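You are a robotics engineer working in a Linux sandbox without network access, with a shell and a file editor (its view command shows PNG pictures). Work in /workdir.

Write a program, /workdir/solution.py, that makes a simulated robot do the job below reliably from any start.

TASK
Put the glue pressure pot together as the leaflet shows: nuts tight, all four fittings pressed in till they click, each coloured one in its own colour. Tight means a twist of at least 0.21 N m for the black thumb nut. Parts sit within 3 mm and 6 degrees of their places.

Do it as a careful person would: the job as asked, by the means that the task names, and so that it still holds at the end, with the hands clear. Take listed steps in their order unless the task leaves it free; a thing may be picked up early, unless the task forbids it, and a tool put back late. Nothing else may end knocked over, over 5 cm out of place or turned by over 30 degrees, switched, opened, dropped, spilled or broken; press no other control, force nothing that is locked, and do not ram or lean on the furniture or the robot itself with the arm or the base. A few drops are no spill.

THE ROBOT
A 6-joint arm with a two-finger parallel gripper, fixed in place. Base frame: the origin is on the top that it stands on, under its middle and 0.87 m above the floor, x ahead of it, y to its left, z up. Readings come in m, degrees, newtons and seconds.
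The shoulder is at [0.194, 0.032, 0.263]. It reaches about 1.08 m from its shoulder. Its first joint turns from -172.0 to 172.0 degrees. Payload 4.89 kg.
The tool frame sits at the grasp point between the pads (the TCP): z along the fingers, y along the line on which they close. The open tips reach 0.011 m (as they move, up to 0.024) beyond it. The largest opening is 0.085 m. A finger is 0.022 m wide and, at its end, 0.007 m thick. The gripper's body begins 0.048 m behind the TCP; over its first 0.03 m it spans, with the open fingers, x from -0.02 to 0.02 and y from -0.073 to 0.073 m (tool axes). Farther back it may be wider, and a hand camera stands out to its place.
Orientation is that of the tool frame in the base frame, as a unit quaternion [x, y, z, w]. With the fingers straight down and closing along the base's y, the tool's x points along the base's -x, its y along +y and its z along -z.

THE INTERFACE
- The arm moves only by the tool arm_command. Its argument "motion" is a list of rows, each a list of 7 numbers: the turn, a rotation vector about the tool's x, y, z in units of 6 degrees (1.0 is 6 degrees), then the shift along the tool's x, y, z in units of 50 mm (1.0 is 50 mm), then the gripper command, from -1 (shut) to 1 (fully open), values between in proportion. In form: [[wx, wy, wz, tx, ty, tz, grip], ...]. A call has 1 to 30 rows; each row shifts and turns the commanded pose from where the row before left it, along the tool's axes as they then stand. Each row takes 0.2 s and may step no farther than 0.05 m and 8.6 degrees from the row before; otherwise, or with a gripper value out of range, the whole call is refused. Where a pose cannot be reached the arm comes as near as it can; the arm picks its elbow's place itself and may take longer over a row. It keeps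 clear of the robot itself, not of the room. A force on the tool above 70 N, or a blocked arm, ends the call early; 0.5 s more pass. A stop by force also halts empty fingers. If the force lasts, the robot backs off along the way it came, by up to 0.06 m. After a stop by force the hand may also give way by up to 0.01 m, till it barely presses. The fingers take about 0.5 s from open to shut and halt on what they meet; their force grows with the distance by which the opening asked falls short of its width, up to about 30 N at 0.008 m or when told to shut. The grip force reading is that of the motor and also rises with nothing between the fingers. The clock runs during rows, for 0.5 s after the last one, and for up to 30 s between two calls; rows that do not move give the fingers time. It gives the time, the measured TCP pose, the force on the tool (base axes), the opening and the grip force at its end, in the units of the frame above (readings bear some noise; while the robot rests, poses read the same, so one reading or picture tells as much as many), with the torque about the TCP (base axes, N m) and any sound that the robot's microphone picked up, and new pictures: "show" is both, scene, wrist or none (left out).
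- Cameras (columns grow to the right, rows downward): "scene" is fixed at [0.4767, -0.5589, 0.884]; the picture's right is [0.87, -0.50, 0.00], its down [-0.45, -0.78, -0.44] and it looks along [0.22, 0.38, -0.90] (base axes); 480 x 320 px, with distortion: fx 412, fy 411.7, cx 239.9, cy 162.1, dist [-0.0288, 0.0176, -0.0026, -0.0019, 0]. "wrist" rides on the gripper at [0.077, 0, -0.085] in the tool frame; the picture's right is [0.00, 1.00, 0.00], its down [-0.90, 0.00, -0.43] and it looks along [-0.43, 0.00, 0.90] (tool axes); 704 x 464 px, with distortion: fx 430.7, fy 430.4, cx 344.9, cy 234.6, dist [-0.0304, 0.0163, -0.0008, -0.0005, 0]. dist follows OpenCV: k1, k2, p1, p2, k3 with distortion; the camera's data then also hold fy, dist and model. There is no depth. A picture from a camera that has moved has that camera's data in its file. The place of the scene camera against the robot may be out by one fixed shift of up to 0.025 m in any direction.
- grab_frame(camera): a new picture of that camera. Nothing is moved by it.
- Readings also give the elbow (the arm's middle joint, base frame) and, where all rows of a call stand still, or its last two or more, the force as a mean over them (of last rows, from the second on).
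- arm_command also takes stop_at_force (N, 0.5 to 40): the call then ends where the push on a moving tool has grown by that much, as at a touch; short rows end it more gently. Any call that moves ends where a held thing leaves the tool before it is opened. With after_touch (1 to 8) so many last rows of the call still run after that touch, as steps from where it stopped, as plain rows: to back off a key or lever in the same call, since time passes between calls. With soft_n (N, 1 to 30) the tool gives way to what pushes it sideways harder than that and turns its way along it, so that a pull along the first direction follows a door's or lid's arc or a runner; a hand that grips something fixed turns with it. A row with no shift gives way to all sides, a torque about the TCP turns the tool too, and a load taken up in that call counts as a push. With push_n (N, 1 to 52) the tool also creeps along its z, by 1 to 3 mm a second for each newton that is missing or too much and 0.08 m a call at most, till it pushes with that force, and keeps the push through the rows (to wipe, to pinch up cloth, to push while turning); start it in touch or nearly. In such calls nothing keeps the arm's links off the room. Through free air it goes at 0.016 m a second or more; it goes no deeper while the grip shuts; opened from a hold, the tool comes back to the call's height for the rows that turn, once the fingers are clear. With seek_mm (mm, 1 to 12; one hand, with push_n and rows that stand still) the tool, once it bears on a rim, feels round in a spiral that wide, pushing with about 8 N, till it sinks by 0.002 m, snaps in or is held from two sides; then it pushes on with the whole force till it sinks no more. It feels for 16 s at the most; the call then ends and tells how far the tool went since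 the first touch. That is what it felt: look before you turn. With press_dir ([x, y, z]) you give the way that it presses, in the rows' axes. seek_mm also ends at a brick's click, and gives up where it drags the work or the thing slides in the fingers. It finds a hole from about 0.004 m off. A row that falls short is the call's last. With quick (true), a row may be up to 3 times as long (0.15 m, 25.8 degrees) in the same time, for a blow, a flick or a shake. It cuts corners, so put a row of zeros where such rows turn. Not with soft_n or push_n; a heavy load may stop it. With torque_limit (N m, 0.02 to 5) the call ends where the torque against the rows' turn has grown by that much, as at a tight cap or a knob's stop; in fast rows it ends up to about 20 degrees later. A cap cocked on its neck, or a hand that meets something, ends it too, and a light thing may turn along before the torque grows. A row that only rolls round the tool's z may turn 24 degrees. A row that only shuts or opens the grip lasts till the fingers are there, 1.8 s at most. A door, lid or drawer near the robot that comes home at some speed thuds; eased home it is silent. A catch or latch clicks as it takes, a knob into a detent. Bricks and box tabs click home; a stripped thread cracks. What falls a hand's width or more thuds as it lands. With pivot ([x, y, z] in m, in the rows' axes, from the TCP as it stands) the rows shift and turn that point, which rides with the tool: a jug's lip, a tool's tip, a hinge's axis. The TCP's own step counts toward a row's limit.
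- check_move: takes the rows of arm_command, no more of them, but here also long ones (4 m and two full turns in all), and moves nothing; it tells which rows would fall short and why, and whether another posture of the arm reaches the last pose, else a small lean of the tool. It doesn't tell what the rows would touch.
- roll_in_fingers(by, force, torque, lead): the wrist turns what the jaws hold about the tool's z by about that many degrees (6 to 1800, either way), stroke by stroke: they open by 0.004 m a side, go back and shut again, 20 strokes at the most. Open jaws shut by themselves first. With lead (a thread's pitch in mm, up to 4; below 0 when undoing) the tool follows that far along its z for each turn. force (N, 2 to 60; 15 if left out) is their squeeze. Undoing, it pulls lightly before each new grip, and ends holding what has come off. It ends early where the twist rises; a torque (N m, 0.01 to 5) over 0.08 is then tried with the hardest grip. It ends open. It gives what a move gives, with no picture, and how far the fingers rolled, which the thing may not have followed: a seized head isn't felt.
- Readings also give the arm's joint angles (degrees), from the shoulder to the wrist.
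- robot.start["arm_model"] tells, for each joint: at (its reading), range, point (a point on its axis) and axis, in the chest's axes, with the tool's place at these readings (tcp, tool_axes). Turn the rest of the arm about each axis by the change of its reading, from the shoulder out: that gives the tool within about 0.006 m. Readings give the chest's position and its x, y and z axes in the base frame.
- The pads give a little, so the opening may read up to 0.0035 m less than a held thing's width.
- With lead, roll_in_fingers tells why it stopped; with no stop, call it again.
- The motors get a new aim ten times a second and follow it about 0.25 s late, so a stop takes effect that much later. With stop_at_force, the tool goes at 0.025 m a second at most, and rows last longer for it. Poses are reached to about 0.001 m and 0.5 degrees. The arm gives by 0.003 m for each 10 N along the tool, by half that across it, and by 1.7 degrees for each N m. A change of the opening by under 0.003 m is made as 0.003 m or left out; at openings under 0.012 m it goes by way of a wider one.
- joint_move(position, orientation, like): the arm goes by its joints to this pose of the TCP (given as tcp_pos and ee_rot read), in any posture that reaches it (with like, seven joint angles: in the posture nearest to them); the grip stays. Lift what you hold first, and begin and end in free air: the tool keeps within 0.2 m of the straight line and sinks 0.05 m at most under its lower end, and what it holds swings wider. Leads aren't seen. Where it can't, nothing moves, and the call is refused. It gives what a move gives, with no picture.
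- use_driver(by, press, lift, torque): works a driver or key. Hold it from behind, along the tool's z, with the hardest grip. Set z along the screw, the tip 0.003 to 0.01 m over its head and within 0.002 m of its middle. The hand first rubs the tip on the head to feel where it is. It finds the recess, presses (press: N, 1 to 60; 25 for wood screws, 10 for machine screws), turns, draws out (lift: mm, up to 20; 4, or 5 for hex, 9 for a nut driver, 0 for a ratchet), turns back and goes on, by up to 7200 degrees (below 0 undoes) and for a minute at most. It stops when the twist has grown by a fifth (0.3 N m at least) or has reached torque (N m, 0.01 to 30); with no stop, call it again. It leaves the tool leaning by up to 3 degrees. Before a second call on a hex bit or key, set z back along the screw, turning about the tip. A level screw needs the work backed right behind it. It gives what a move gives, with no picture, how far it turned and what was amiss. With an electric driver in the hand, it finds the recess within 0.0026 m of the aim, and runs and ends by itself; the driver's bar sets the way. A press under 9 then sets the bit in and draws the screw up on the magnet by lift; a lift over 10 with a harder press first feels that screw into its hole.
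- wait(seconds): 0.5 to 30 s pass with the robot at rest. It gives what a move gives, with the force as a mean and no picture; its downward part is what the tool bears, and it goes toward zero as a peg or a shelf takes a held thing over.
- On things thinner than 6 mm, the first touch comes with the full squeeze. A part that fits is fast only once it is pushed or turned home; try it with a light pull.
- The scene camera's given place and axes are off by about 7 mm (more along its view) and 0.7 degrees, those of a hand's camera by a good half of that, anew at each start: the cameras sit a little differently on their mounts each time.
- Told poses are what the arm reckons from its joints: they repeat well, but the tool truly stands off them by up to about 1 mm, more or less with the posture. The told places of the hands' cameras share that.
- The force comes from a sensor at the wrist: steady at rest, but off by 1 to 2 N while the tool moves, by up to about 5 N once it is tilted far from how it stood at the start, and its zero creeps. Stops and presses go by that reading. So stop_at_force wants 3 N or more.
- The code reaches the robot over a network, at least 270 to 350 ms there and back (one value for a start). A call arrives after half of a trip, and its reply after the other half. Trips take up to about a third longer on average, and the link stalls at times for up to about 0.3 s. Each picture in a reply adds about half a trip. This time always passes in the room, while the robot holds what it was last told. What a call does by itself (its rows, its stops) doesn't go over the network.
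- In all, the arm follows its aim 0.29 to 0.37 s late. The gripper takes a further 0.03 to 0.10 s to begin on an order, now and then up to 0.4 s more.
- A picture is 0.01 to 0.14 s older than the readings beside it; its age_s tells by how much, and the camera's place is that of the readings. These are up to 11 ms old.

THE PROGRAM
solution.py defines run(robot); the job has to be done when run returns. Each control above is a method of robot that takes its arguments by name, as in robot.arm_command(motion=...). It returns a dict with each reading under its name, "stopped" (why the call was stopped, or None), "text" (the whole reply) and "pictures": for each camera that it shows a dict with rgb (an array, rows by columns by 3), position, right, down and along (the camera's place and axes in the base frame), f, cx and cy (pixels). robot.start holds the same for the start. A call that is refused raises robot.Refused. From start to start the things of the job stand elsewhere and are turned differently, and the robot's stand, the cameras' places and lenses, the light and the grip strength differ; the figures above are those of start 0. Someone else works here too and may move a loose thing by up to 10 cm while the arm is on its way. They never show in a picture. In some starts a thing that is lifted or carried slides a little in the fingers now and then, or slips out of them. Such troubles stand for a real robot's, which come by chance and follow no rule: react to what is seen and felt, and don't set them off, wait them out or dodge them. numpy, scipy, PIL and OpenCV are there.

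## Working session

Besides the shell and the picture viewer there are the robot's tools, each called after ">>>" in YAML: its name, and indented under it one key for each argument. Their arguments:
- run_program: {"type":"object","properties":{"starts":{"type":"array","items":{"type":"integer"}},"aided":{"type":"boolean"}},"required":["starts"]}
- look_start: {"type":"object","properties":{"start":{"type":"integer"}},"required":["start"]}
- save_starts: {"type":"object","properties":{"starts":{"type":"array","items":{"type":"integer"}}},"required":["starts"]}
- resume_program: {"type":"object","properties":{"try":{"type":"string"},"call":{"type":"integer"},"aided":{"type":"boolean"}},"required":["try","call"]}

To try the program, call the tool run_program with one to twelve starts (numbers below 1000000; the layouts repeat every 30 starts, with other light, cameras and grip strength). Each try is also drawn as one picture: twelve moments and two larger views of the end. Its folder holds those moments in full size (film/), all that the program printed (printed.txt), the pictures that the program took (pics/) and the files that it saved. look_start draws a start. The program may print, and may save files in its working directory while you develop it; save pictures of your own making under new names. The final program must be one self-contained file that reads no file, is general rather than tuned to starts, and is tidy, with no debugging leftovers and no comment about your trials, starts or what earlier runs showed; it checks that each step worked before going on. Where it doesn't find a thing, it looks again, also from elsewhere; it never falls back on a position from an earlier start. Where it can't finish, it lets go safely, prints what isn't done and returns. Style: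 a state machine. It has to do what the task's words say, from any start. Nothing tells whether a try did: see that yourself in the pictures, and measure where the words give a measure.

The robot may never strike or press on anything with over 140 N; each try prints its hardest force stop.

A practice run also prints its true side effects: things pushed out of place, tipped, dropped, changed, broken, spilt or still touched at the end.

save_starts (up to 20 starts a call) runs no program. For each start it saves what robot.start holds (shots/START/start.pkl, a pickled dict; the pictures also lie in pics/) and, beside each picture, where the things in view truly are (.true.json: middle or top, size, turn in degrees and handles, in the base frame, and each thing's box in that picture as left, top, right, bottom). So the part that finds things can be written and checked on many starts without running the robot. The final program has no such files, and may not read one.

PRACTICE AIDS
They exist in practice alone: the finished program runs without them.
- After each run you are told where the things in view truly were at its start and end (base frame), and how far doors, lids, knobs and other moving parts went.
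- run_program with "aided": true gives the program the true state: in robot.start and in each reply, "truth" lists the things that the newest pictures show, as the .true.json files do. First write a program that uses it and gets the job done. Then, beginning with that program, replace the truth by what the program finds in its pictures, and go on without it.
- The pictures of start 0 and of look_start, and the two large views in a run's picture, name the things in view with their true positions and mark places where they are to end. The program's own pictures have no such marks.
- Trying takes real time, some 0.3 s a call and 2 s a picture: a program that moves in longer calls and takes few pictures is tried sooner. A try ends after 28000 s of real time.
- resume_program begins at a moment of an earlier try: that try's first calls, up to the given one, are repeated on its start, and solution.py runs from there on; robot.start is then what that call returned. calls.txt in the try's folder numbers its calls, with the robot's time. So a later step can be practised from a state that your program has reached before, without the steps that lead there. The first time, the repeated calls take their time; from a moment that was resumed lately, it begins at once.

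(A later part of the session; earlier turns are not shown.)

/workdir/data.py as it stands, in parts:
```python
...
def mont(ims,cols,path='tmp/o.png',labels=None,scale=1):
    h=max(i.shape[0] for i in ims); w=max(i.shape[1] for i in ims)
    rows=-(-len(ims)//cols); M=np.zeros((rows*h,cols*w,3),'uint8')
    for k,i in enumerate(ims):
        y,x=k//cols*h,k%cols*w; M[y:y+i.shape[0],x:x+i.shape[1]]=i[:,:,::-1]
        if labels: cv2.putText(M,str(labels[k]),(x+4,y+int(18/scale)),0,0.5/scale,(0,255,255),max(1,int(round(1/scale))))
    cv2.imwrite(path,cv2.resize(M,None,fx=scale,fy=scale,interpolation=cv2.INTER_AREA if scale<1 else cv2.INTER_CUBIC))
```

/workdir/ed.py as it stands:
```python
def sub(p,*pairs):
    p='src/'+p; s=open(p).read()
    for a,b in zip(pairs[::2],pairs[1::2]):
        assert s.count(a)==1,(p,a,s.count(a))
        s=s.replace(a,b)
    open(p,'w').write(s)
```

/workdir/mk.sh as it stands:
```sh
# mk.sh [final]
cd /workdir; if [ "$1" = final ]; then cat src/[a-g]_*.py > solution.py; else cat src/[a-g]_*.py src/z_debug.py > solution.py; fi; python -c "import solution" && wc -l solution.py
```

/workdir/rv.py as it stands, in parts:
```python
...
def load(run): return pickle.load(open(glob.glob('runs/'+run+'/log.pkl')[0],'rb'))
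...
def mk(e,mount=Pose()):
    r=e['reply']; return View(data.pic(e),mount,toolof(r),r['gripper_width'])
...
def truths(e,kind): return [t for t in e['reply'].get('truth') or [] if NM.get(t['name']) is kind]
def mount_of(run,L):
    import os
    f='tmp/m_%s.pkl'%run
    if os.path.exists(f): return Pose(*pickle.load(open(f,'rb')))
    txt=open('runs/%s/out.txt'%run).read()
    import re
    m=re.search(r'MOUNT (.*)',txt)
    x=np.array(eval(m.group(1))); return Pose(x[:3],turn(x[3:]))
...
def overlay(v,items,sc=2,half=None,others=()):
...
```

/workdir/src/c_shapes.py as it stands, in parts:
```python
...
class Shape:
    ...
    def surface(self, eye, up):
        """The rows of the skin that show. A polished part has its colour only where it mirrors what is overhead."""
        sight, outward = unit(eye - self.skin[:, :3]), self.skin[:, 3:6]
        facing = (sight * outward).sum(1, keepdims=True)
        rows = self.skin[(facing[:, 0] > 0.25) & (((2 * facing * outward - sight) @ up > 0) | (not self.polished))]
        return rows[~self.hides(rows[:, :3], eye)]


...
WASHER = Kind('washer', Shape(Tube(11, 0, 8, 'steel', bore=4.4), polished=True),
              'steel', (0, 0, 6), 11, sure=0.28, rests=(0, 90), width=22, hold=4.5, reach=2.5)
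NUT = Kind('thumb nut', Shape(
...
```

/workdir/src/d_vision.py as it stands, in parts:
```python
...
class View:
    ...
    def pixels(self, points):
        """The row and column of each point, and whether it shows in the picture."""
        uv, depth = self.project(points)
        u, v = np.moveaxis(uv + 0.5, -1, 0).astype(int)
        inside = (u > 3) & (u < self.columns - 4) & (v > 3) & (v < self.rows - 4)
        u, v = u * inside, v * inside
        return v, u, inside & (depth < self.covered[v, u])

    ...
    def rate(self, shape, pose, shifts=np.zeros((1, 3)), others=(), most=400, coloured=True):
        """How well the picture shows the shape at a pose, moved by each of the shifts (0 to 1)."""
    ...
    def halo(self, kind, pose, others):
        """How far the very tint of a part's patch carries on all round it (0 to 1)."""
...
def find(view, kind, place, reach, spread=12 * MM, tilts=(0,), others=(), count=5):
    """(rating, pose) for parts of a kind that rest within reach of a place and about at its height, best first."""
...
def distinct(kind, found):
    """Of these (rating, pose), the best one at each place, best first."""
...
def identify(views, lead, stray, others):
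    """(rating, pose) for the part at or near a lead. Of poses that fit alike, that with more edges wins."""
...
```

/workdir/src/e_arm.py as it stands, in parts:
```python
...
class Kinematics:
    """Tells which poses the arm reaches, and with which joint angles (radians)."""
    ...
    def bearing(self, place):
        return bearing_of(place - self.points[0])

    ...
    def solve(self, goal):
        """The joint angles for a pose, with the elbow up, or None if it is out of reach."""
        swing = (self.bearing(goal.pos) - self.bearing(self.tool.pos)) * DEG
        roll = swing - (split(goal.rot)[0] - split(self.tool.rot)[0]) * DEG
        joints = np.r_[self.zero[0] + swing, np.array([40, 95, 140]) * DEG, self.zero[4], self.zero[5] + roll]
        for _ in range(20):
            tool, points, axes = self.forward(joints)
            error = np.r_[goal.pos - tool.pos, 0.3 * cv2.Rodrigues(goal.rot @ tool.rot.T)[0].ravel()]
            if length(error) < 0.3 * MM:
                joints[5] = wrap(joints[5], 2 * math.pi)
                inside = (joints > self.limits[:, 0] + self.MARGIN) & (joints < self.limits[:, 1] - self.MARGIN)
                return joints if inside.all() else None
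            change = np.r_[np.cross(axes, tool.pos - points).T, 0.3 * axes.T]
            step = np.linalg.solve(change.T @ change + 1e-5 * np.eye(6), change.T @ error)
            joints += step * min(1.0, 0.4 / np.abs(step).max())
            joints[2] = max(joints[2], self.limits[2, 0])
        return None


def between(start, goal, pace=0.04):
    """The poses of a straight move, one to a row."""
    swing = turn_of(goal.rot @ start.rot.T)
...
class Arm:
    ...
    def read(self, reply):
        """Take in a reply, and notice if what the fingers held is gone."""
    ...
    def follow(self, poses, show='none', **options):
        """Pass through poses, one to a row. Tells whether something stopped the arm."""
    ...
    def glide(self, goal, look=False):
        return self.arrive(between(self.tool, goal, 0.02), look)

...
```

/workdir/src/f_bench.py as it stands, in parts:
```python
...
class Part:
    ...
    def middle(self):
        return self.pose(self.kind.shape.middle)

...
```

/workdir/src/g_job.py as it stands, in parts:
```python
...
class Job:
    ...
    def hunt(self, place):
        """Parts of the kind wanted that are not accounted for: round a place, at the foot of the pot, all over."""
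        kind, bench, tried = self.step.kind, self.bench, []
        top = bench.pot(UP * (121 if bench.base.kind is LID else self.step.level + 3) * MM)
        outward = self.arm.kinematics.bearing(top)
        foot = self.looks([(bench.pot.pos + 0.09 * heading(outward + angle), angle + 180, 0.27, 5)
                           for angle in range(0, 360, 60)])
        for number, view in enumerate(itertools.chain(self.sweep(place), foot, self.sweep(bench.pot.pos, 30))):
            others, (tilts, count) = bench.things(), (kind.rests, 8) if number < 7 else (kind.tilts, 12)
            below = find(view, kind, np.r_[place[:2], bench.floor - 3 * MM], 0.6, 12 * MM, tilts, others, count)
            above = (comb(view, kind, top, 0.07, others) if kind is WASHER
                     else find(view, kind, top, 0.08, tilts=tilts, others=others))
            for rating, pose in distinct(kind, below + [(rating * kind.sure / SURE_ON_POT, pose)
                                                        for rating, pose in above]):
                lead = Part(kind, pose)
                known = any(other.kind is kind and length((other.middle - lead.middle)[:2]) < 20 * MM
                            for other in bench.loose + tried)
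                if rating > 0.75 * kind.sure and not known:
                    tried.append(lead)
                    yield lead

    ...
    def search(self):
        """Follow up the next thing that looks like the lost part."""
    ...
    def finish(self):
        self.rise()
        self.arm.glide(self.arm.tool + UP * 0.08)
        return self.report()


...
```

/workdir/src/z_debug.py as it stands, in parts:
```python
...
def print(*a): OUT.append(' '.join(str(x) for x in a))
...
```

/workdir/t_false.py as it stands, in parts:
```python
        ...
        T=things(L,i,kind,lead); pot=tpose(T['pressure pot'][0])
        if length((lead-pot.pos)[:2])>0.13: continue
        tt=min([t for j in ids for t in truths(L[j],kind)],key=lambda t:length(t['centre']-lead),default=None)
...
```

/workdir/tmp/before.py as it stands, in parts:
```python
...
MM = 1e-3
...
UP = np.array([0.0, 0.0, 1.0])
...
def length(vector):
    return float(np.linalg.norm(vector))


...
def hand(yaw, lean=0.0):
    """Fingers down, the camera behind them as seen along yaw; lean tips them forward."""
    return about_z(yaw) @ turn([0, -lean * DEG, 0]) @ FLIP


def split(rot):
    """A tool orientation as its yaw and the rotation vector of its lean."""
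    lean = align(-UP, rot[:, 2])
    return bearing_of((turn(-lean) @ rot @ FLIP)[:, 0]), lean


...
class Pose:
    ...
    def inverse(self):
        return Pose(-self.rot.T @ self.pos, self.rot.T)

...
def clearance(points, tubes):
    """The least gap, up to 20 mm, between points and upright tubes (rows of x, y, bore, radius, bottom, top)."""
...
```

View /workdir/tmp/o.png

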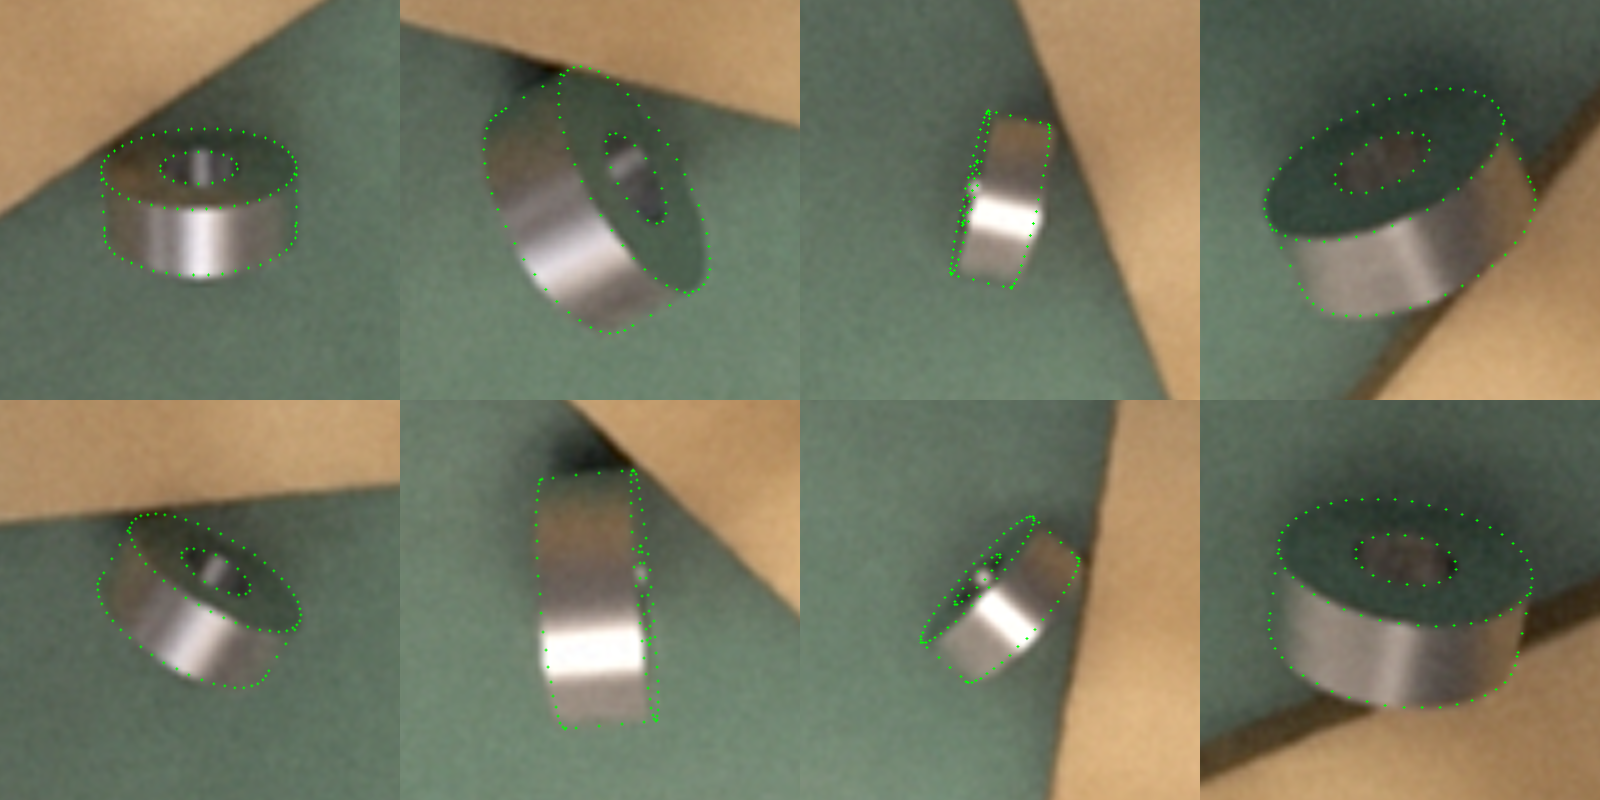

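```bash
cd /workdir && export OMP_NUM_THREADS=1 OPENBLAS_NUM_THREADS=1 && python - <<'E'
from ed import sub
sub('e_arm.py',
'''            joints[2] = max(joints[2], self.limits[2, 0])
        return None
''','''            joints[2] = max(joints[2], self.limits[2, 0])
        return None

    def reaches(self, place):
        return any(self.solve(Pose(place, hand(self.bearing(place), lean))) is not None for lean in (0, 40))
''')
sub('g_job.py',
'''                if rating > 0.75 * kind.sure and not known:''','''                if rating > 0.75 * kind.sure and not known and self.arm.kinematics.reaches(lead.middle):''',
'''        self.arm.glide(self.arm.tool + UP * 0.08)
''','''        self.arm.follow([self.arm.tool + UP * 0.08])
''')
E
sed -e 's/        if length((lead-pot.pos)\[:2\])>0.13: continue//' t_false.py > t_false2.py
ls runs | tr '\n' ' '; grep -l "^search    washer" runs/02*/out.txt
(python t_false2.py washer 028_start58 > tmp/f1.txt 2>&1 &) ; python t_false2.py washer $(grep -l "^search    washer" runs/02[0-7]*/out.txt | cut -d/ -f2) > tmp/f2.txt 2>&1; sleep 20; cat tmp/f1.txt tmp/f2.txt
```

```text
002_start1 004_start0 005_start0 006_start0 007_start0 008_start0 009_start0 010_start0 011_start0 012_start1 013_start1 014_start2 014_start3 014_start4 014_start5 014_start6 014_start7 014_start8 014_start9 015_start10 015_start11 015_start12 015_start13 015_start14 015_start15 015_start16 015_start17 015_start18 015_start19 015_start20 015_start21 016_start0 016_start1 017_start0 017_start1 017_start5 017_start7 018_start0 018_start15 018_start17 018_start2 018_start3 018_start5 018_start6 018_start7 019_start0 019_start10 019_start11 019_start12 019_start13 019_start14 019_start16 019_start17 019_start18 019_start6 019_start8 019_start9 020_start1 020_start13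 020_start2 020_start3 020_start4 020_start8 021_start10 021_start11 021_start12 021_start19 021_start5 021_start7 022_start14 022_start15 022_start16 022_start17 022_start6 022_start9 023_start22 023_start23 023_start24 023_start25 023_start26 023_start27 023_start28 023_start29 024_start40 024_start41 024_start42 024_start43 024_start44 024_start45 024_start46 024_start47 025_start23 026_start23 027_start48 027_start49 027_start50 027_start51 027_start52 027_start53 027_start54 027_start55 028_start53 028_start54 028_start56 028_start57 028_start58 028_start59 runs/020_start13/out.txt
runs/020_start2/out.txt
runs/020_start3/out.txt
runs/020_start4/out.txt
runs/020_start8/out.txt
runs/021_start10/out.txt
runs/021_start11/out.txt
runs/021_start12/out.txt
runs/021_start5/out.txt
runs/021_start7/out.txt
runs/022_start14/out.txt
runs/022_start15/out.txt
runs/022_start16/out.txt
runs/022_start17/out.txt
runs/022_start9/out.txt
runs/023_start23/out.txt
runs/028_start58/out.txt
28_start58 81 washer r0.82 ov0.00 t2 rad 239 z 7 e40 old 0.81
28_start58 94 washer r0.51 ov0.00 t91 rad 180 z -1 e1 old 0.24
28_start58 99 washer r0.00 ov0.47 t87 rad 60 z 110 e50 old 0.00
28_start58 105 washer r0.18 ov0.00 t59 rad 103 z 131 e167 old 0.00
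28_start58 112 washer r0.25 ov0.00 t89 rad 382 z -1 e147 old 0.18
28_start58 117 washer r0.31 ov0.00 t59 rad 341 z 9 e195 old 0.09
28_start58 121 washer r0.35 ov0.00 t46 rad 408 z 9 e254 old 0.19
28_start58 126 washer r0.22 ov0.00 t101 rad 67 z 7 e140 old 0.11
28_start58 131 washer r0.14 ov0.04 t63 rad 75 z -1 e105 old 0.10
28_start58 136 washer r0.13 ov0.00 t71 rad 108 z -13 e199 old 0.07
28_start58 140 washer r0.23 ov0.00 t84 rad 200 z -12 e183 old 0.06
28_start58 148 washer r0.17 ov0.04 t83 rad 69 z 3 e110 old 0.04
28_start58 152 washer r0.27 ov0.00 t62 rad 188 z -11 e167 old 0.14
28_start58 156 washer r0.24 ov0.00 t84 rad 201 z -13 e183 old 0.16
28_start58 162 washer r0.35 ov0.00 t71 rad 299 z -4 e86 old 0.16
28_start58 167 washer r0.10 ov0.14 t32 rad 67 z 1 e136 old 0.12
28_start58 172 washer r0.21 ov0.00 t48 rad 82 z 12 e124 old 0.06
28_start58 176 washer r0.10 ov0.15 t35 rad 63 z 1 e141 old 0.06
28_start58 184 washer r0.18 ov0.00 t86 rad 109 z -11 e199 old 0.07
28_start58 188 washer r0.09 ov0.00 t46 rad 530 z -9 e504 old 0.07
28_start58 193 washer r0.27 ov0.00 t78 rad 69 z 113 e81 old 0.15
28_start58 198 washer r0.20 ov0.00 t73 rad 193 z -7 e178 old 0.14
28_start58 203 washer r0.00 ov0.58 t88 rad 58 z 108 e135 old 0.25
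28_start58 210 washer r0.11 ov0.00 t59 rad 444 z -1 e452 old 0.08
28_start58 222 washer r0.17 ov0.00 t73 rad 114 z 102 e166 old 0.00
28_start58 223 washer r0.00 ov0.00 t0 rad 484 z 19 e407 old 0.00
28_start58 234 washer r0.20 ov0.00 t69 rad 84 z 144 e161 old 0.18
28_start58 238 washer r0.00 ov0.82 t72 rad 57 z 102 e100 old 0.00
28_start58 256 washer r0.21 ov0.00 t79 rad 73 z 39 e116 old 0.10
28_start58 267 washer r0.22 ov0.00 t57 rad 502 z -8 e483 old 0.17
28_start58 272 washer r0.13 ov0.02 t40 rad 67 z 4 e127 old 0.11
28_start58 276 washer r0.00 ov0.00 t0 rad 567 z 19 e360 old 0.00
28_start58 288 washer r0.12 ov0.00 t51 rad 80 z 4 e100 old 0.05
28_start58 293 washer r0.07 ov0.00 t91 rad 636 z -0 e717 old 0.06
20_start13 98 washer r0.80 ov0.00 t0 rad 148 z -1 e0 old 0.78 0.78
20_start2 104 washer r0.80 ov0.00 t0 rad 109 z -0 e1 old 0.78 0.78
20_start3 77 washer r0.86 ov0.00 t0 rad 93 z -1 e1 old 0.75 0.75 0.04
20_start3 100 washer r0.83 ov0.00 t0 rad 111 z -1 e1 old 0.74 0.03 0.74 0.11
20_start3 124 washer r0.71 ov0.00 t0 rad 103 z -1 e1 old 0.71 0.07 0.71
20_start4 111 washer r0.25 ov0.00 t75 rad 51 z 123 e126 old 0.36 0.36 0.07
20_start4 117 washer r0.26 ov0.00 t89 rad 214 z 5 e126 old 0.00 0.00
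20_start4 119 washer r0.31 ov0.00 t74 rad 340 z 6 e230 old 0.00 0.00
20_start4 122 washer r0.20 ov0.00 t74 rad 115 z -13 e12 old 0.07 0.20
20_start4 124 washer r0.28 ov0.00 t61 rad 278 z 7 e174 old 0.00 0.00
20_start4 127 washer r0.00 ov0.61 t29 rad 78 z 110 e134 old 0.29 0.13
20_start4 136 washer r0.00 ov0.00 t0 rad 83 z 4 e123 old 0.00
20_start8 79 washer r0.79 ov0.00 t0 rad 92 z -1 e1 old 0.76 0.08 0.76
21_start10 335 washer r0.18 ov0.00 t0 rad 92 z -0 e1 old 0.18
21_start10 340 washer r0.33 ov0.00 t75 rad 71 z 121 e143 old 0.32
21_start10 344 washer r0.31 ov0.00 t70 rad 263 z -10 e253 old 0.16
21_start10 351 washer r0.39 ov0.00 t30 rad 407 z 12 e344 old 0.26
21_start10 355 washer r0.21 ov0.00 t59 rad 105 z 107 e68 old 0.14
21_start10 360 washer r0.09 ov0.00 t90 rad 178 z 3 e197 old 0.06
21_start10 363 washer r0.13 ov0.00 t87 rad 179 z -22 e248 old 0.27
21_start10 370 washer r0.27 ov0.00 t59 rad 241 z -9 e184 old 0.10
21_start10 376 washer r0.27 ov0.00 t61 rad 242 z -13 e207 old 0.14
21_start10 382 washer r0.41 ov0.00 t44 rad 341 z 10 e282 old 0.22
21_start10 385 washer r0.40 ov0.00 t31 rad 274 z 12 e221 old 0.22
21_start10 388 washer r0.25 ov0.00 t70 rad 415 z -13 e323 old 0.09
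21_start10 393 washer r0.26 ov0.00 t73 rad 92 z 129 e69 old 0.13
21_start10 402 washer r0.18 ov0.14 t60 rad 66 z 106 e105 old 0.39
21_start10 417 washer r0.42 ov0.00 t29 rad 275 z 13 e223 old 0.18
21_start10 434 washer r0.32 ov0.00 t62 rad 107 z 147 e72 old 0.13
21_start10 439 washer r0.22 ov0.00 t48 rad 104 z 111 e135 old 0.14
21_start10 450 washer r0.41 ov0.00 t45 rad 340 z 10 e280 old 0.12
21_start10 453 washer r0.25 ov0.00 t70 rad 416 z -9 e324 old 0.08
21_start10 458 washer r0.28 ov0.00 t73 rad 86 z 121 e72 old 0.14
21_start11 80 washer r0.80 ov0.00 t0 rad 124 z -0 e1 old 0.72
21_start11 104 washer r0.78 ov0.00 t0 rad 106 z -1 e0 old 0.69
21_start12 111 washer r0.67 ov0.00 t0 rad 97 z -0 e1 old 0.67
21_start5 82 washer r0.58 ov0.00 t0 rad 104 z -0 e1 old 0.58
21_start5 121 washer r0.75 ov0.07 t0 rad 56 z 120 e0 old 0.36
21_start5 125 washer r0.00 ov0.58 t89 rad 60 z 107 e105 old 0.36
21_start5 134 washer r0.39 ov0.00 t34 rad 231 z 10 e237 old 0.16
21_start5 139 washer r0.00 ov0.00 t0 rad 117 z 18 e140 old 0.00
21_start5 143 washer r0.27 ov0.00 t62 rad 216 z -9 e251 old 0.14
21_start5 150 washer r0.35 ov0.00 t46 rad 236 z -0 e226 old 0.15
21_start5 156 washer r0.13 ov0.00 t54 rad 177 z -16 e250 old 0.04
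21_start5 163 washer r0.00 ov0.00 t0 rad 81 z 17 e107 old 0.00
21_start5 169 washer r0.28 ov0.00 t61 rad 218 z -8 e217 old 0.11
21_start5 173 washer r0.35 ov0.00 t29 rad 357 z 13 e342 old 0.00
21_start5 176 washer r0.35 ov0.00 t32 rad 293 z 11 e287 old 0.04
21_start5 181 washer r0.28 ov0.00 t62 rad 96 z 140 e61 old 0.14
21_start5 188 washer r0.01 ov0.27 t46 rad 79 z 115 e132 old 0.39
21_start5 192 washer r0.33 ov0.00 t58 rad 244 z -10 e237 old 0.13
21_start5 200 washer r0.00 ov0.00 t0 rad 109 z 18 e129 old 0.00
21_start5 204 washer r0.37 ov0.00 t47 rad 293 z 9 e287 old 0.06
21_start5 207 washer r0.21 ov0.00 t60 rad 99 z 105 e41 old 0.42
21_start5 222 washer r0.12 ov0.00 t62 rad 224 z 12 e281 old 0.04
21_start5 235 washer r0.35 ov0.00 t61 rad 214 z 4 e209 old 0.16
21_start5 242 washer r0.39 ov0.00 t28 rad 233 z 13 e238 old 0.14
21_start5 247 washer r0.27 ov0.00 t63 rad 94 z 137 e56 old 0.14
21_start7 118 washer r0.79 ov0.00 t2 rad 149 z 8 e2 old 0.78
22_start14 127 washer r0.84 ov0.00 t0 rad 140 z -1 e1 old 0.82
22_start15 116 washer r0.77 ov0.00 t0 rad 103 z -0 e1 old 0.75
22_start15 146 washer r0.83 ov0.00 t0 rad 112 z -0 e1 old 0.82
22_start16 90 washer r0.66 ov0.00 t0 rad 83 z -1 e0 old 0.66
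22_start16 133 washer r0.84 ov0.00 t0 rad 145 z -1 e1 old 0.82
22_start17 87 washer r0.72 ov0.00 t0 rad 106 z -1 e0 old 0.71
22_start9 102 washer r0.08 ov0.00 t79 rad 130 z -23 e212 old 0.03
22_start9 105 washer r0.24 ov0.00 t75 rad 51 z 128 e182 old 0.23
22_start9 110 washer r0.15 ov0.00 t78 rad 83 z 133 e142 old 0.12
22_start9 116 washer r0.08 ov0.00 t83 rad 133 z -12 e214 old 0.03
22_start9 122 washer r0.05 ov0.10 t74 rad 70 z 1 e150 old 0.02
22_start9 129 washer r0.74 ov0.00 t0 rad 81 z -2 e2 old 0.73
23_start23 84 washer r0.82 ov0.00 t0 rad 238 z 7 e1 old 0.82
```

```bash
cd /workdir && export OMP_NUM_THREADS=1 OPENBLAS_NUM_THREADS=1 && cat > t_fv.py <<'E'
from rv import *
import re
ims=[];lab=[];C={}
for a in sys.argv[1:]:
    run,i=a.split(':'); i=int(i); L=C.get(run) or load(run); C[run]=L; M=mount_of(run,L); lines=open('runs/%s/out.txt'%run).read().split('\n')
    k=[k for k,l in enumerate(lines) if l.startswith('locate') and '#%d '%i in l and lines[k-1].startswith('search')][0]
    i0=int(re.search(r'#(\d+)',lines[k-1]).group(1))
    ids=[j for j in range(i0+1,i+1) if L[j]['tag']=='locate' and L[j]['reply']['pictures']][-4:]
    lead=np.array([float(x) for x in re.search(r'\[(.*?)\]',lines[k-1]).group(1).split()])
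    V=[mk(L[j],M) for j in ids]
    r,p=identify(V,Part(WASHER,Pose(np.r_[lead[:2],-0.125 if lead[2]<-0.05 else -0.009])),True,[])
    print(a,'%.2f'%r,round(p.tilt),len(V),[(round(float(v.rate(WASHER.shape,p,coloured=False)[0]),2),round(float(v.rate(WASHER.shape,p)[0]),2),round(float(v.halo(WASHER,p,[])),2),len(WASHER.shape.surface(p.inverse(v.camera.pos),p.rot[2]))) for v in V])
    ims+=[overlay(v,[(WASHER.shape,p)],2,65) for v in (V[0],V[-1])]; lab+=[a[4:]]*2
data.mont(ims,6,labels=lab,scale=1)
E
python t_fv.py 028_start58:117 028_start58:121 028_start58:162 021_start10:344 021_start10:351 021_start10:382 021_start10:385 021_start10:417 021_start5:134 021_start5:173 021_start5:192 021_start5:235
```

```text
028_start58:117 0.31 59 4 [(0.33, 0.25, 0.01, 8), (0.47, 0.41, 0.0, 27), (0.36, 0.36, 0.0, 6), (0.3, 0.22, 0.0, 6)]
028_start58:121 0.35 46 4 [(0.38, 0.31, 0.0, 25), (0.54, 0.54, 0.0, 25), (0.36, 0.34, 0.01, 25), (0.29, 0.21, 0.0, 6)]
028_start58:162 0.35 71 4 [(0.7, 0.7, 0.43, 10), (0.46, 0.46, 0.37, 8), (0.66, 0.66, 0.45, 10), (0.37, 0.37, 0.22, 10)]
021_start10:344 0.31 70 3 [(0.54, 0.54, 0.5, 10), (0.57, 0.57, 0.46, 8), (0.59, 0.59, 0.41, 10)]
021_start10:351 0.39 30 3 [(0.37, 0.35, 0.0, 25), (0.45, 0.45, 0.0, 25), (0.38, 0.36, 0.0, 25)]
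021_start10:382 0.41 44 3 [(0.38, 0.33, 0.0, 11), (0.53, 0.53, 0.0, 25), (0.37, 0.37, 0.0, 25)]
021_start10:385 0.40 31 3 [(0.35, 0.35, 0.0, 25), (0.45, 0.45, 0.0, 25), (0.41, 0.41, 0.0, 25)]
021_start10:417 0.42 29 3 [(0.47, 0.47, 0.0, 25), (0.43, 0.42, 0.0, 25), (0.36, 0.36, 0.0, 25)]
021_start5:134 0.39 34 3 [(0.36, 0.35, 0.0, 25), (0.47, 0.47, 0.0, 25), (0.35, 0.34, 0.0, 25)]
021_start5:173 0.35 29 3 [(0.4, 0.4, 0.0, 25), (0.43, 0.43, 0.0, 25), (0.32, 0.23, 0.0, 25)]
021_start5:192 0.33 58 3 [(0.68, 0.68, 0.4, 8), (0.52, 0.52, 0.49, 10), (0.62, 0.62, 0.49, 10)]
021_start5:235 0.35 61 3 [(0.65, 0.65, 0.56, 10), (0.71, 0.71, 0.43, 10), (0.67, 0.67, 0.47, 10)]
```

View /workdir/tmp/o.png

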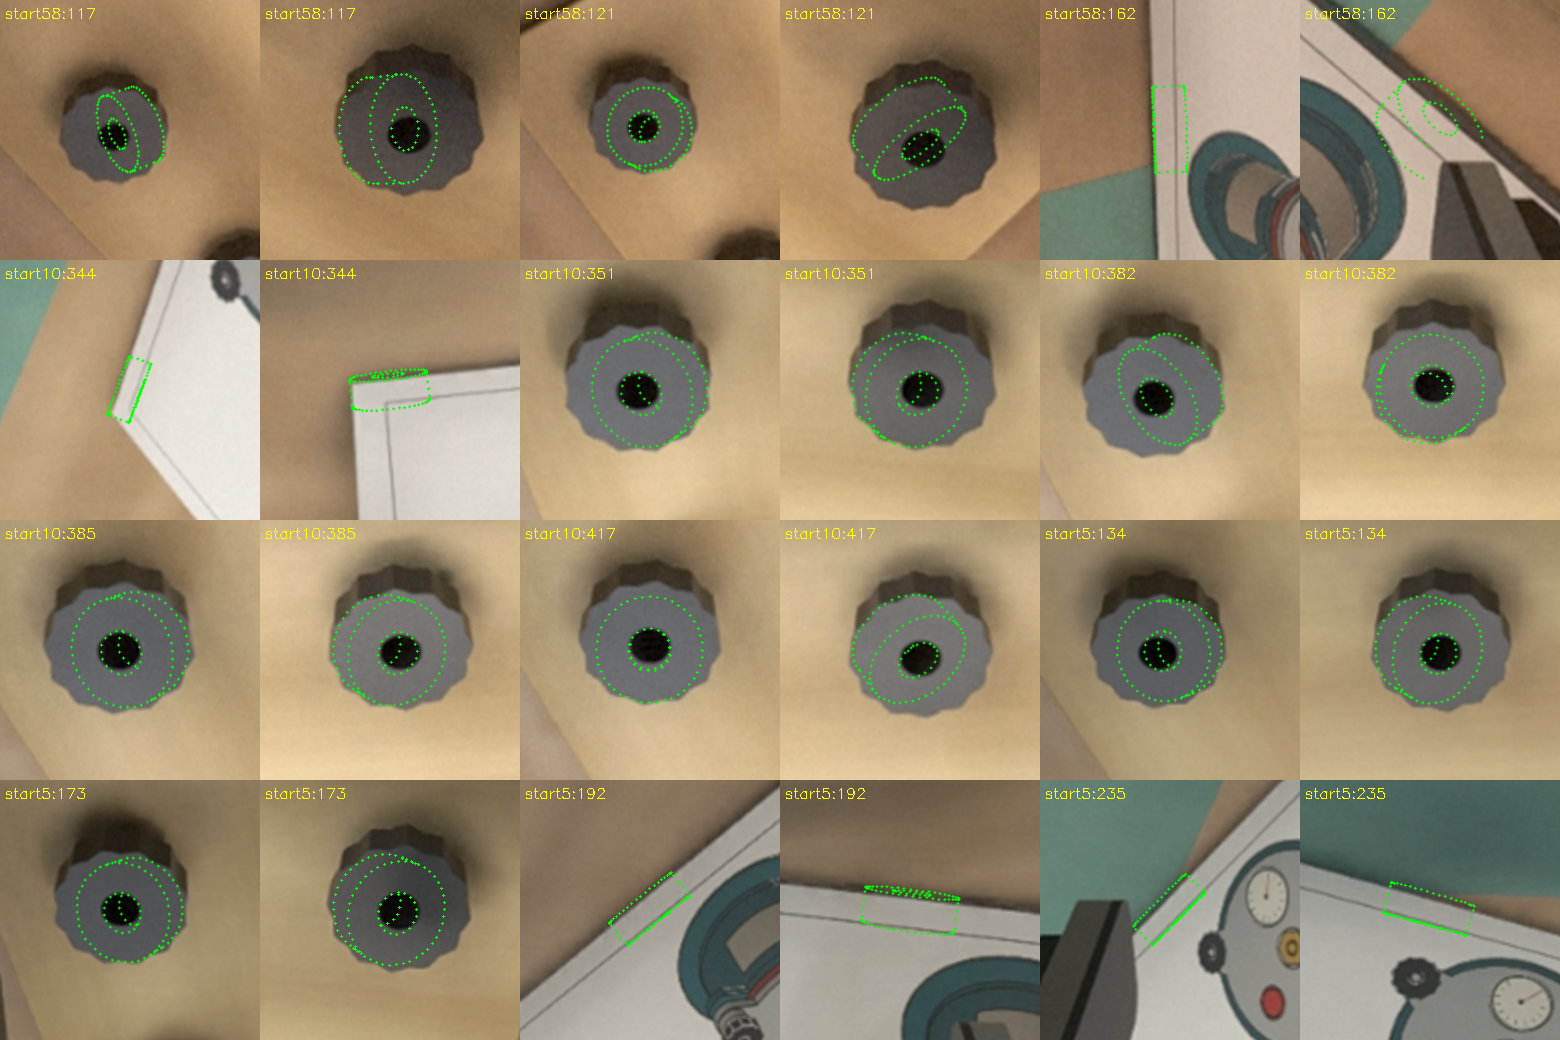

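```bash
cd /workdir && export OMP_NUM_THREADS=1 OPENBLAS_NUM_THREADS=1 && cat > t_edge2.py <<'E'
from rv import *
run='028_start58'; L=load(run); M=mount_of(run,L); c=np.array([0.651,-0.107,-0.12]); n=0
for i,e in enumerate(L):
    if i>85 and e['tag']=='search' and 'wrist' in e['reply']['pictures']:
        v=mk(e,M)
        if not v.pixels(c[None])[2][0] or not any(t['tilt']>45 for t in truths(e,WASHER)): continue
        for tilts,count in ((WASHER.rests,8),):
            F=distinct(WASHER,find(v,WASHER,np.array([0.65,-0.1,-0.125]),0.6,12*MM,tilts,[],count))
            print(i,'d %.2f'%length(v.camera.pos-c),[('%.2f'%r+('*t%.0f'%p.tilt if length(p(WASHER.shape.middle)-c)<0.015 else '')) for r,p in F],flush=True)
        n+=1
        if n>13: break
E
(python t_edge2.py > tmp/f1.txt 2>&1 &); python t_home.py $(ls runs | grep -E '^(023|028)') 2>&1 | grep washer; sleep 15; cat tmp/f1.txt; grep -h "^locate    washer" runs/02[2-8]*/out.txt | grep -oE "r0\.[0-9]+" | sort | uniq -c | tr '\n' ' '
```

```text
washer          n 41 sure 0.28 raw 0.72 0.74 0.77 | old 0.67 0.72 0.76 | new 0.72 0.74 0.77
90 d 0.42 ['0.89', '0.51*t88', '0.37', '0.34', '0.05', '0.00', '0.00', '0.00']
107 d 0.45 ['0.85', '0.43', '0.19', '0.12', '0.09', '0.07', '0.00', '0.00']
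108 d 0.47 ['0.86', '0.56*t91', '0.36', '0.34', '0.32', '0.29', '0.13', '0.00']
113 d 0.52 ['0.47', '0.42', '0.40*t90', '0.33', '0.32', '0.31', '0.28', '0.15']
122 d 0.50 ['0.43*t89', '0.38', '0.33', '0.33', '0.28', '0.28', '0.17', '0.03', '0.02']
163 d 0.24 ['0.52*t91', '0.22', '0.21', '0.11', '0.09', '0.07', '0.05', '0.00']
168 d 0.26 ['0.72', '0.56', '0.49*t89', '0.23', '0.21', '0.10', '0.08', '0.04', '0.00']
177 d 0.37 ['0.59*t92', '0.38', '0.20', '0.14', '0.08', '0.08', '0.03', '0.02']
179 d 0.42 ['0.83', '0.40*t89', '0.28', '0.16', '0.16', '0.10', '0.10', '0.00']
189 d 0.43 ['0.90', '0.42', '0.32', '0.16', '0.16', '0.12', '0.03', '0.00']
194 d 0.43 ['0.86', '0.45*t92', '0.33', '0.31', '0.28', '0.20', '0.19', '0.00']
199 d 0.48 ['0.78', '0.43*t90', '0.37', '0.33', '0.25', '0.25', '0.21', '0.03']
213 d 0.43 ['0.87', '0.55*t90', '0.28', '0.27', '0.27', '0.21', '0.20', '0.07']
229 d 0.45 ['0.78', '0.29', '0.24', '0.24', '0.22', '0.21', '0.18', '0.15']
      8 r0.00       1 r0.02       2 r0.03       2 r0.04       1 r0.05       5 r0.06       3 r0.07       1 r0.08       1 r0.09       2 r0.10       2 r0.11       3 r0.12       2 r0.14       1 r0.15       3 r0.16       2 r0.17       2 r0.18       1 r0.19       1 r0.20       1 r0.23       1 r0.24       1 r0.25       1 r0.27       1 r0.66       1 r0.67       1 r0.68       1 r0.69       1 r0.70       1 r0.71       1 r0.72       6 r0.73       3 r0.74       8 r0.75       6 r0.76      13 r0.77       1 r0.78       3 r0.79       2 r0.81       7 r0.82       4 r0.83       4 r0.84       2 r0.85 
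```

```bash
cd /workdir && export OMP_NUM_THREADS=1 OPENBLAS_NUM_THREADS=1 && python - <<'E'
from ed import sub
sub('c_shapes.py',"11, sure=0.28, rests=(0, 90), width=22","11, sure=0.38, rests=(0, 90), width=22")
sub('g_job.py',
'''                if rating > 0.75 * kind.sure and not known and self.arm.kinematics.reaches(lead.middle):
''','''                free = self.arm.kinematics.reaches(lead.middle) and clearance(lead.middle[None], bench.leaflet) > 0
                if rating > 0.75 * kind.sure and free and not known:
''')
E
cat > tmp/t.py <<'E'
import sys; sys.path.insert(0,'.')
from rv import *
L=load('028_start58'); K=Kinematics(L[0]['reply'])
for x in np.arange(0.2,1.3,0.1): print('%.1f'%x,''.join('#' if K.reaches(np.array([x,y,-0.12])) else '.' for y in np.arange(-1,1,0.05)))
print(clearance(np.array([[1.,0,0]]),np.zeros((0,6))))
E
python tmp/t.py; awk 'length>120' src/[a-g]_*.py; sh mk.sh
```

```text
0.2 ################.........###############
0.3 .##################...##################
0.4 .#######################################
0.5 ..#####################################.
0.6 ...###################################..
0.7 .....###############################....
0.8 .......###########################......
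0.9 .........#######################........
1.0 .............###############............
1.1 ........................................
1.2 ........................................
0.02
1886 solution.py
```

>>> run_program:
  starts: [58]
  aided: true

```text
start 58: the program ran to its end; ended at 1449 s after 252 calls; force stops 0; side effects: none; picture: runs/029_start58/film.png
truly, at the start (base frame, m): pressure pot middle [0.758, -0.249, -0.061], turned -44.0 degrees; glue strainer middle [0.849, -0.359, -0.084], turned -45.0 degrees; lid gasket middle [0.976, -0.423, -0.118], turned -45.0 degrees; pressure pot lid middle [0.543, 0.028, -0.107], turned -44.0 degrees; thick washer middle [0.585, -0.12, -0.118], turned -44.0 degrees; thick washer middle [0.628, -0.076, -0.118], turned -44.0 degrees; thick washer middle [0.671, -0.032, -0.118], turned -44.0 degrees; black thumb nut middle [0.405, -0.036, -0.113], turned -44.0 degrees; black thumb nut middle [0.453, -0.083, -0.113], turned -44.0 degrees; black thumb nut middle [0.502, -0.131, -0.113], turned -44.0 degrees; blue air regulator middle [0.792, -0.423, -0.089], turned -45.0 degrees; black pressure gauge middle [0.852, -0.483, -0.097], turned -45.0 degrees; red safety valve middle [0.912, -0.543, -0.095], turned -45.0 degrees; brass riser pipe middle [0.91, -0.299, -0.068], turned -45.0 degrees; lid board middle [0.535, -0.031, -0.126], turned -44.0 degrees; pressure pot leaflet middle [0.861, 0.027, 0.003], turned -45.0 degrees
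truly, at the end (base frame, m): pressure pot middle [0.759, -0.252, -0.061], turned -44.0 degrees; lid gasket middle [0.753, -0.258, -0.021], turned 4.0 degrees; pressure pot lid middle [0.76, -0.249, -0.002], turned -44.0 degrees; black thumb nut middle [0.774, -0.331, 0.007], turned -15.0 degrees; black thumb nut middle [0.678, -0.241, 0.007], turned -12.0 degrees; black thumb nut middle [0.805, -0.203, 0.007], turned -14.0 degrees; blue air regulator middle [0.741, -0.219, 0.014], turned -43.0 degrees; black pressure gauge middle [0.725, -0.286, 0.006], turned -41.0 degrees; red safety valve middle [0.791, -0.267, 0.008], turned -44.0 degrees; brass riser pipe middle [0.752, -0.257, -0.005], turned -44.0 degrees; fittings board middle [0.913, -0.423, -0.111], turned -45.0 degrees; pressure pot leaflet middle [0.861, 0.027, 0.003], turned -45.0 degrees
CARRY: the part slipped out of the fingers
The pressure pot is put together.
```

```bash
cd /workdir; sed -n '/^locate    washer/,/^locate    nut/p' runs/029_start58/out.txt | cut -c1-170
```

```text
locate    washer   #55 t286 c0.6 r0.83 [ 0.584 -0.12  -0.119] err [-0.6  0.3 -1.2] tilt 0/0 yaw 44
approach  washer   #56 t291 c1.4 s0.56 [ 0.585 -0.12  -0.119] err [-0.3 -0.1 -1.1] tilt 0/0 yaw 44 stage 0 yaw -7 lean 0
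grasp     washer   #59 t297 c0.0  w 21.5 grip 36
aim       washer   #61 t304 c0.7 h0.67 s0.76 s0.75 h0.65 s0.74 s0.74 held err [-0.1  1.  -1.5] tilt 0/0 yaw 45 | pot err [ 0.6  1.  -2.3] tilt 0/0 yaw 0 | yaw -7 lean 0
seat      washer   #62 t308 c0.0  at [ 0.1  0.2 -0.1] F [1.2, 0.5, 1.3]
check     washer   #65 t315 c0.2 s0.82 s0.81 s0.79 miss [-0.1  0.2  0.1] err [-0.6  0.9 -1.3] tilt 0/0 yaw 44
locate    washer   #67 t325 c0.5 r0.76 [ 0.628 -0.075 -0.119] err [-0.5  0.7 -1. ] tilt 0/0 yaw 44
approach  washer   #68 t331 c1.2 s0.69 [ 0.628 -0.076 -0.119] err [-0.2  0.4 -1. ] tilt 0/0 yaw 44 stage 0 yaw -8 lean 0
grasp     washer   #71 t337 c0.0  w 21.5 grip 36
aim       washer   #73 t344 c0.7 h0.73 s0.78 s0.78 h0.67 s0.74 s0.74 held err [ 0.8  0.2 -1.2] tilt 0/0 yaw 44 | pot err [ 0.3  1.3 -2. ] tilt 0/0 yaw 0 | yaw -7 lean 0
seat      washer   #74 t347 c0.0  at [ 0.7 -0.1 -0.5] F [0.6, 0.2, 1.3]
check     washer   #77 t354 c0.2 s0.80 s0.80 s0.54 miss [-0.1 -0.5  0.1] err [-0.6  0.9 -0.9] tilt 0/0 yaw 44
locate    washer   #79 t365 c0.6 r0.73 [ 0.671 -0.031 -0.119] err [-0.3  1.2 -0.7] tilt 0/0 yaw 44
approach  washer   #80 t371 c1.6 s0.69 [ 0.671 -0.031 -0.119] err [-0.4  0.9 -0.8] tilt 0/0 yaw 44 stage 0 yaw -8 lean 0
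grasp     washer   #83 t377 c0.0  w 21.5 grip 36
       stopped in row 8: the held thing left the tool; the commanded pose is  [0.4, 0.9, 0.1]
CARRY: the part slipped out of the fingers
find_pot  washer   #87 t388 c0.3 s0.79 s0.79 err [-0.2  2.5 -1.5] tilt 0/0 yaw 0 leaflet 536
locate    washer   #87 t388 c0.0  
search    washer   #88 t392 c2.2  [ 0.698 -0.11  -0.122] err [-1.   1.   3.6] tilt 0/0 yaw 26
locate    washer   #92 t415 c7.7 r0.83 [ 0.698 -0.111 -0.127] err [-0.5  0.3 -0.6] tilt 0/0 yaw 26
approach  washer   #94 t428 c1.3 s0.69 [ 0.699 -0.111 -0.127] err [-0.4  0.2 -0.6] tilt 0/0 yaw 26 stage 0 yaw -8 lean 0
grasp     washer   #97 t434 c0.0  w 20.4 grip 36
aim       washer   #100 t444 c0.8 h0.71 s0.51 s0.77 h0.63 s0.77 s0.78 held err [ 0.1  1.2 -1.2] tilt 0/0 yaw 31 | pot err [ 0.2  1.4 -1.9] tilt 0/0 yaw 0 | yaw -6 lean 1
seat      washer   #101 t447 c0.0  at [-0.  -0.5 -0.5] F [1.2, 0.5, 0.7]
check     washer   #104 t454 c0.2 s0.78 s0.77 s0.76 miss [ 0.4 -0.3  0. ] err [-0.3  1.4 -0.7] tilt 0/0 yaw 31
locate    nut      #106 t465 c0.8 r0.72 [ 0.502 -0.13  -0.114] err [-0.2  0.8 -1.2] tilt 0/0 yaw 0
```

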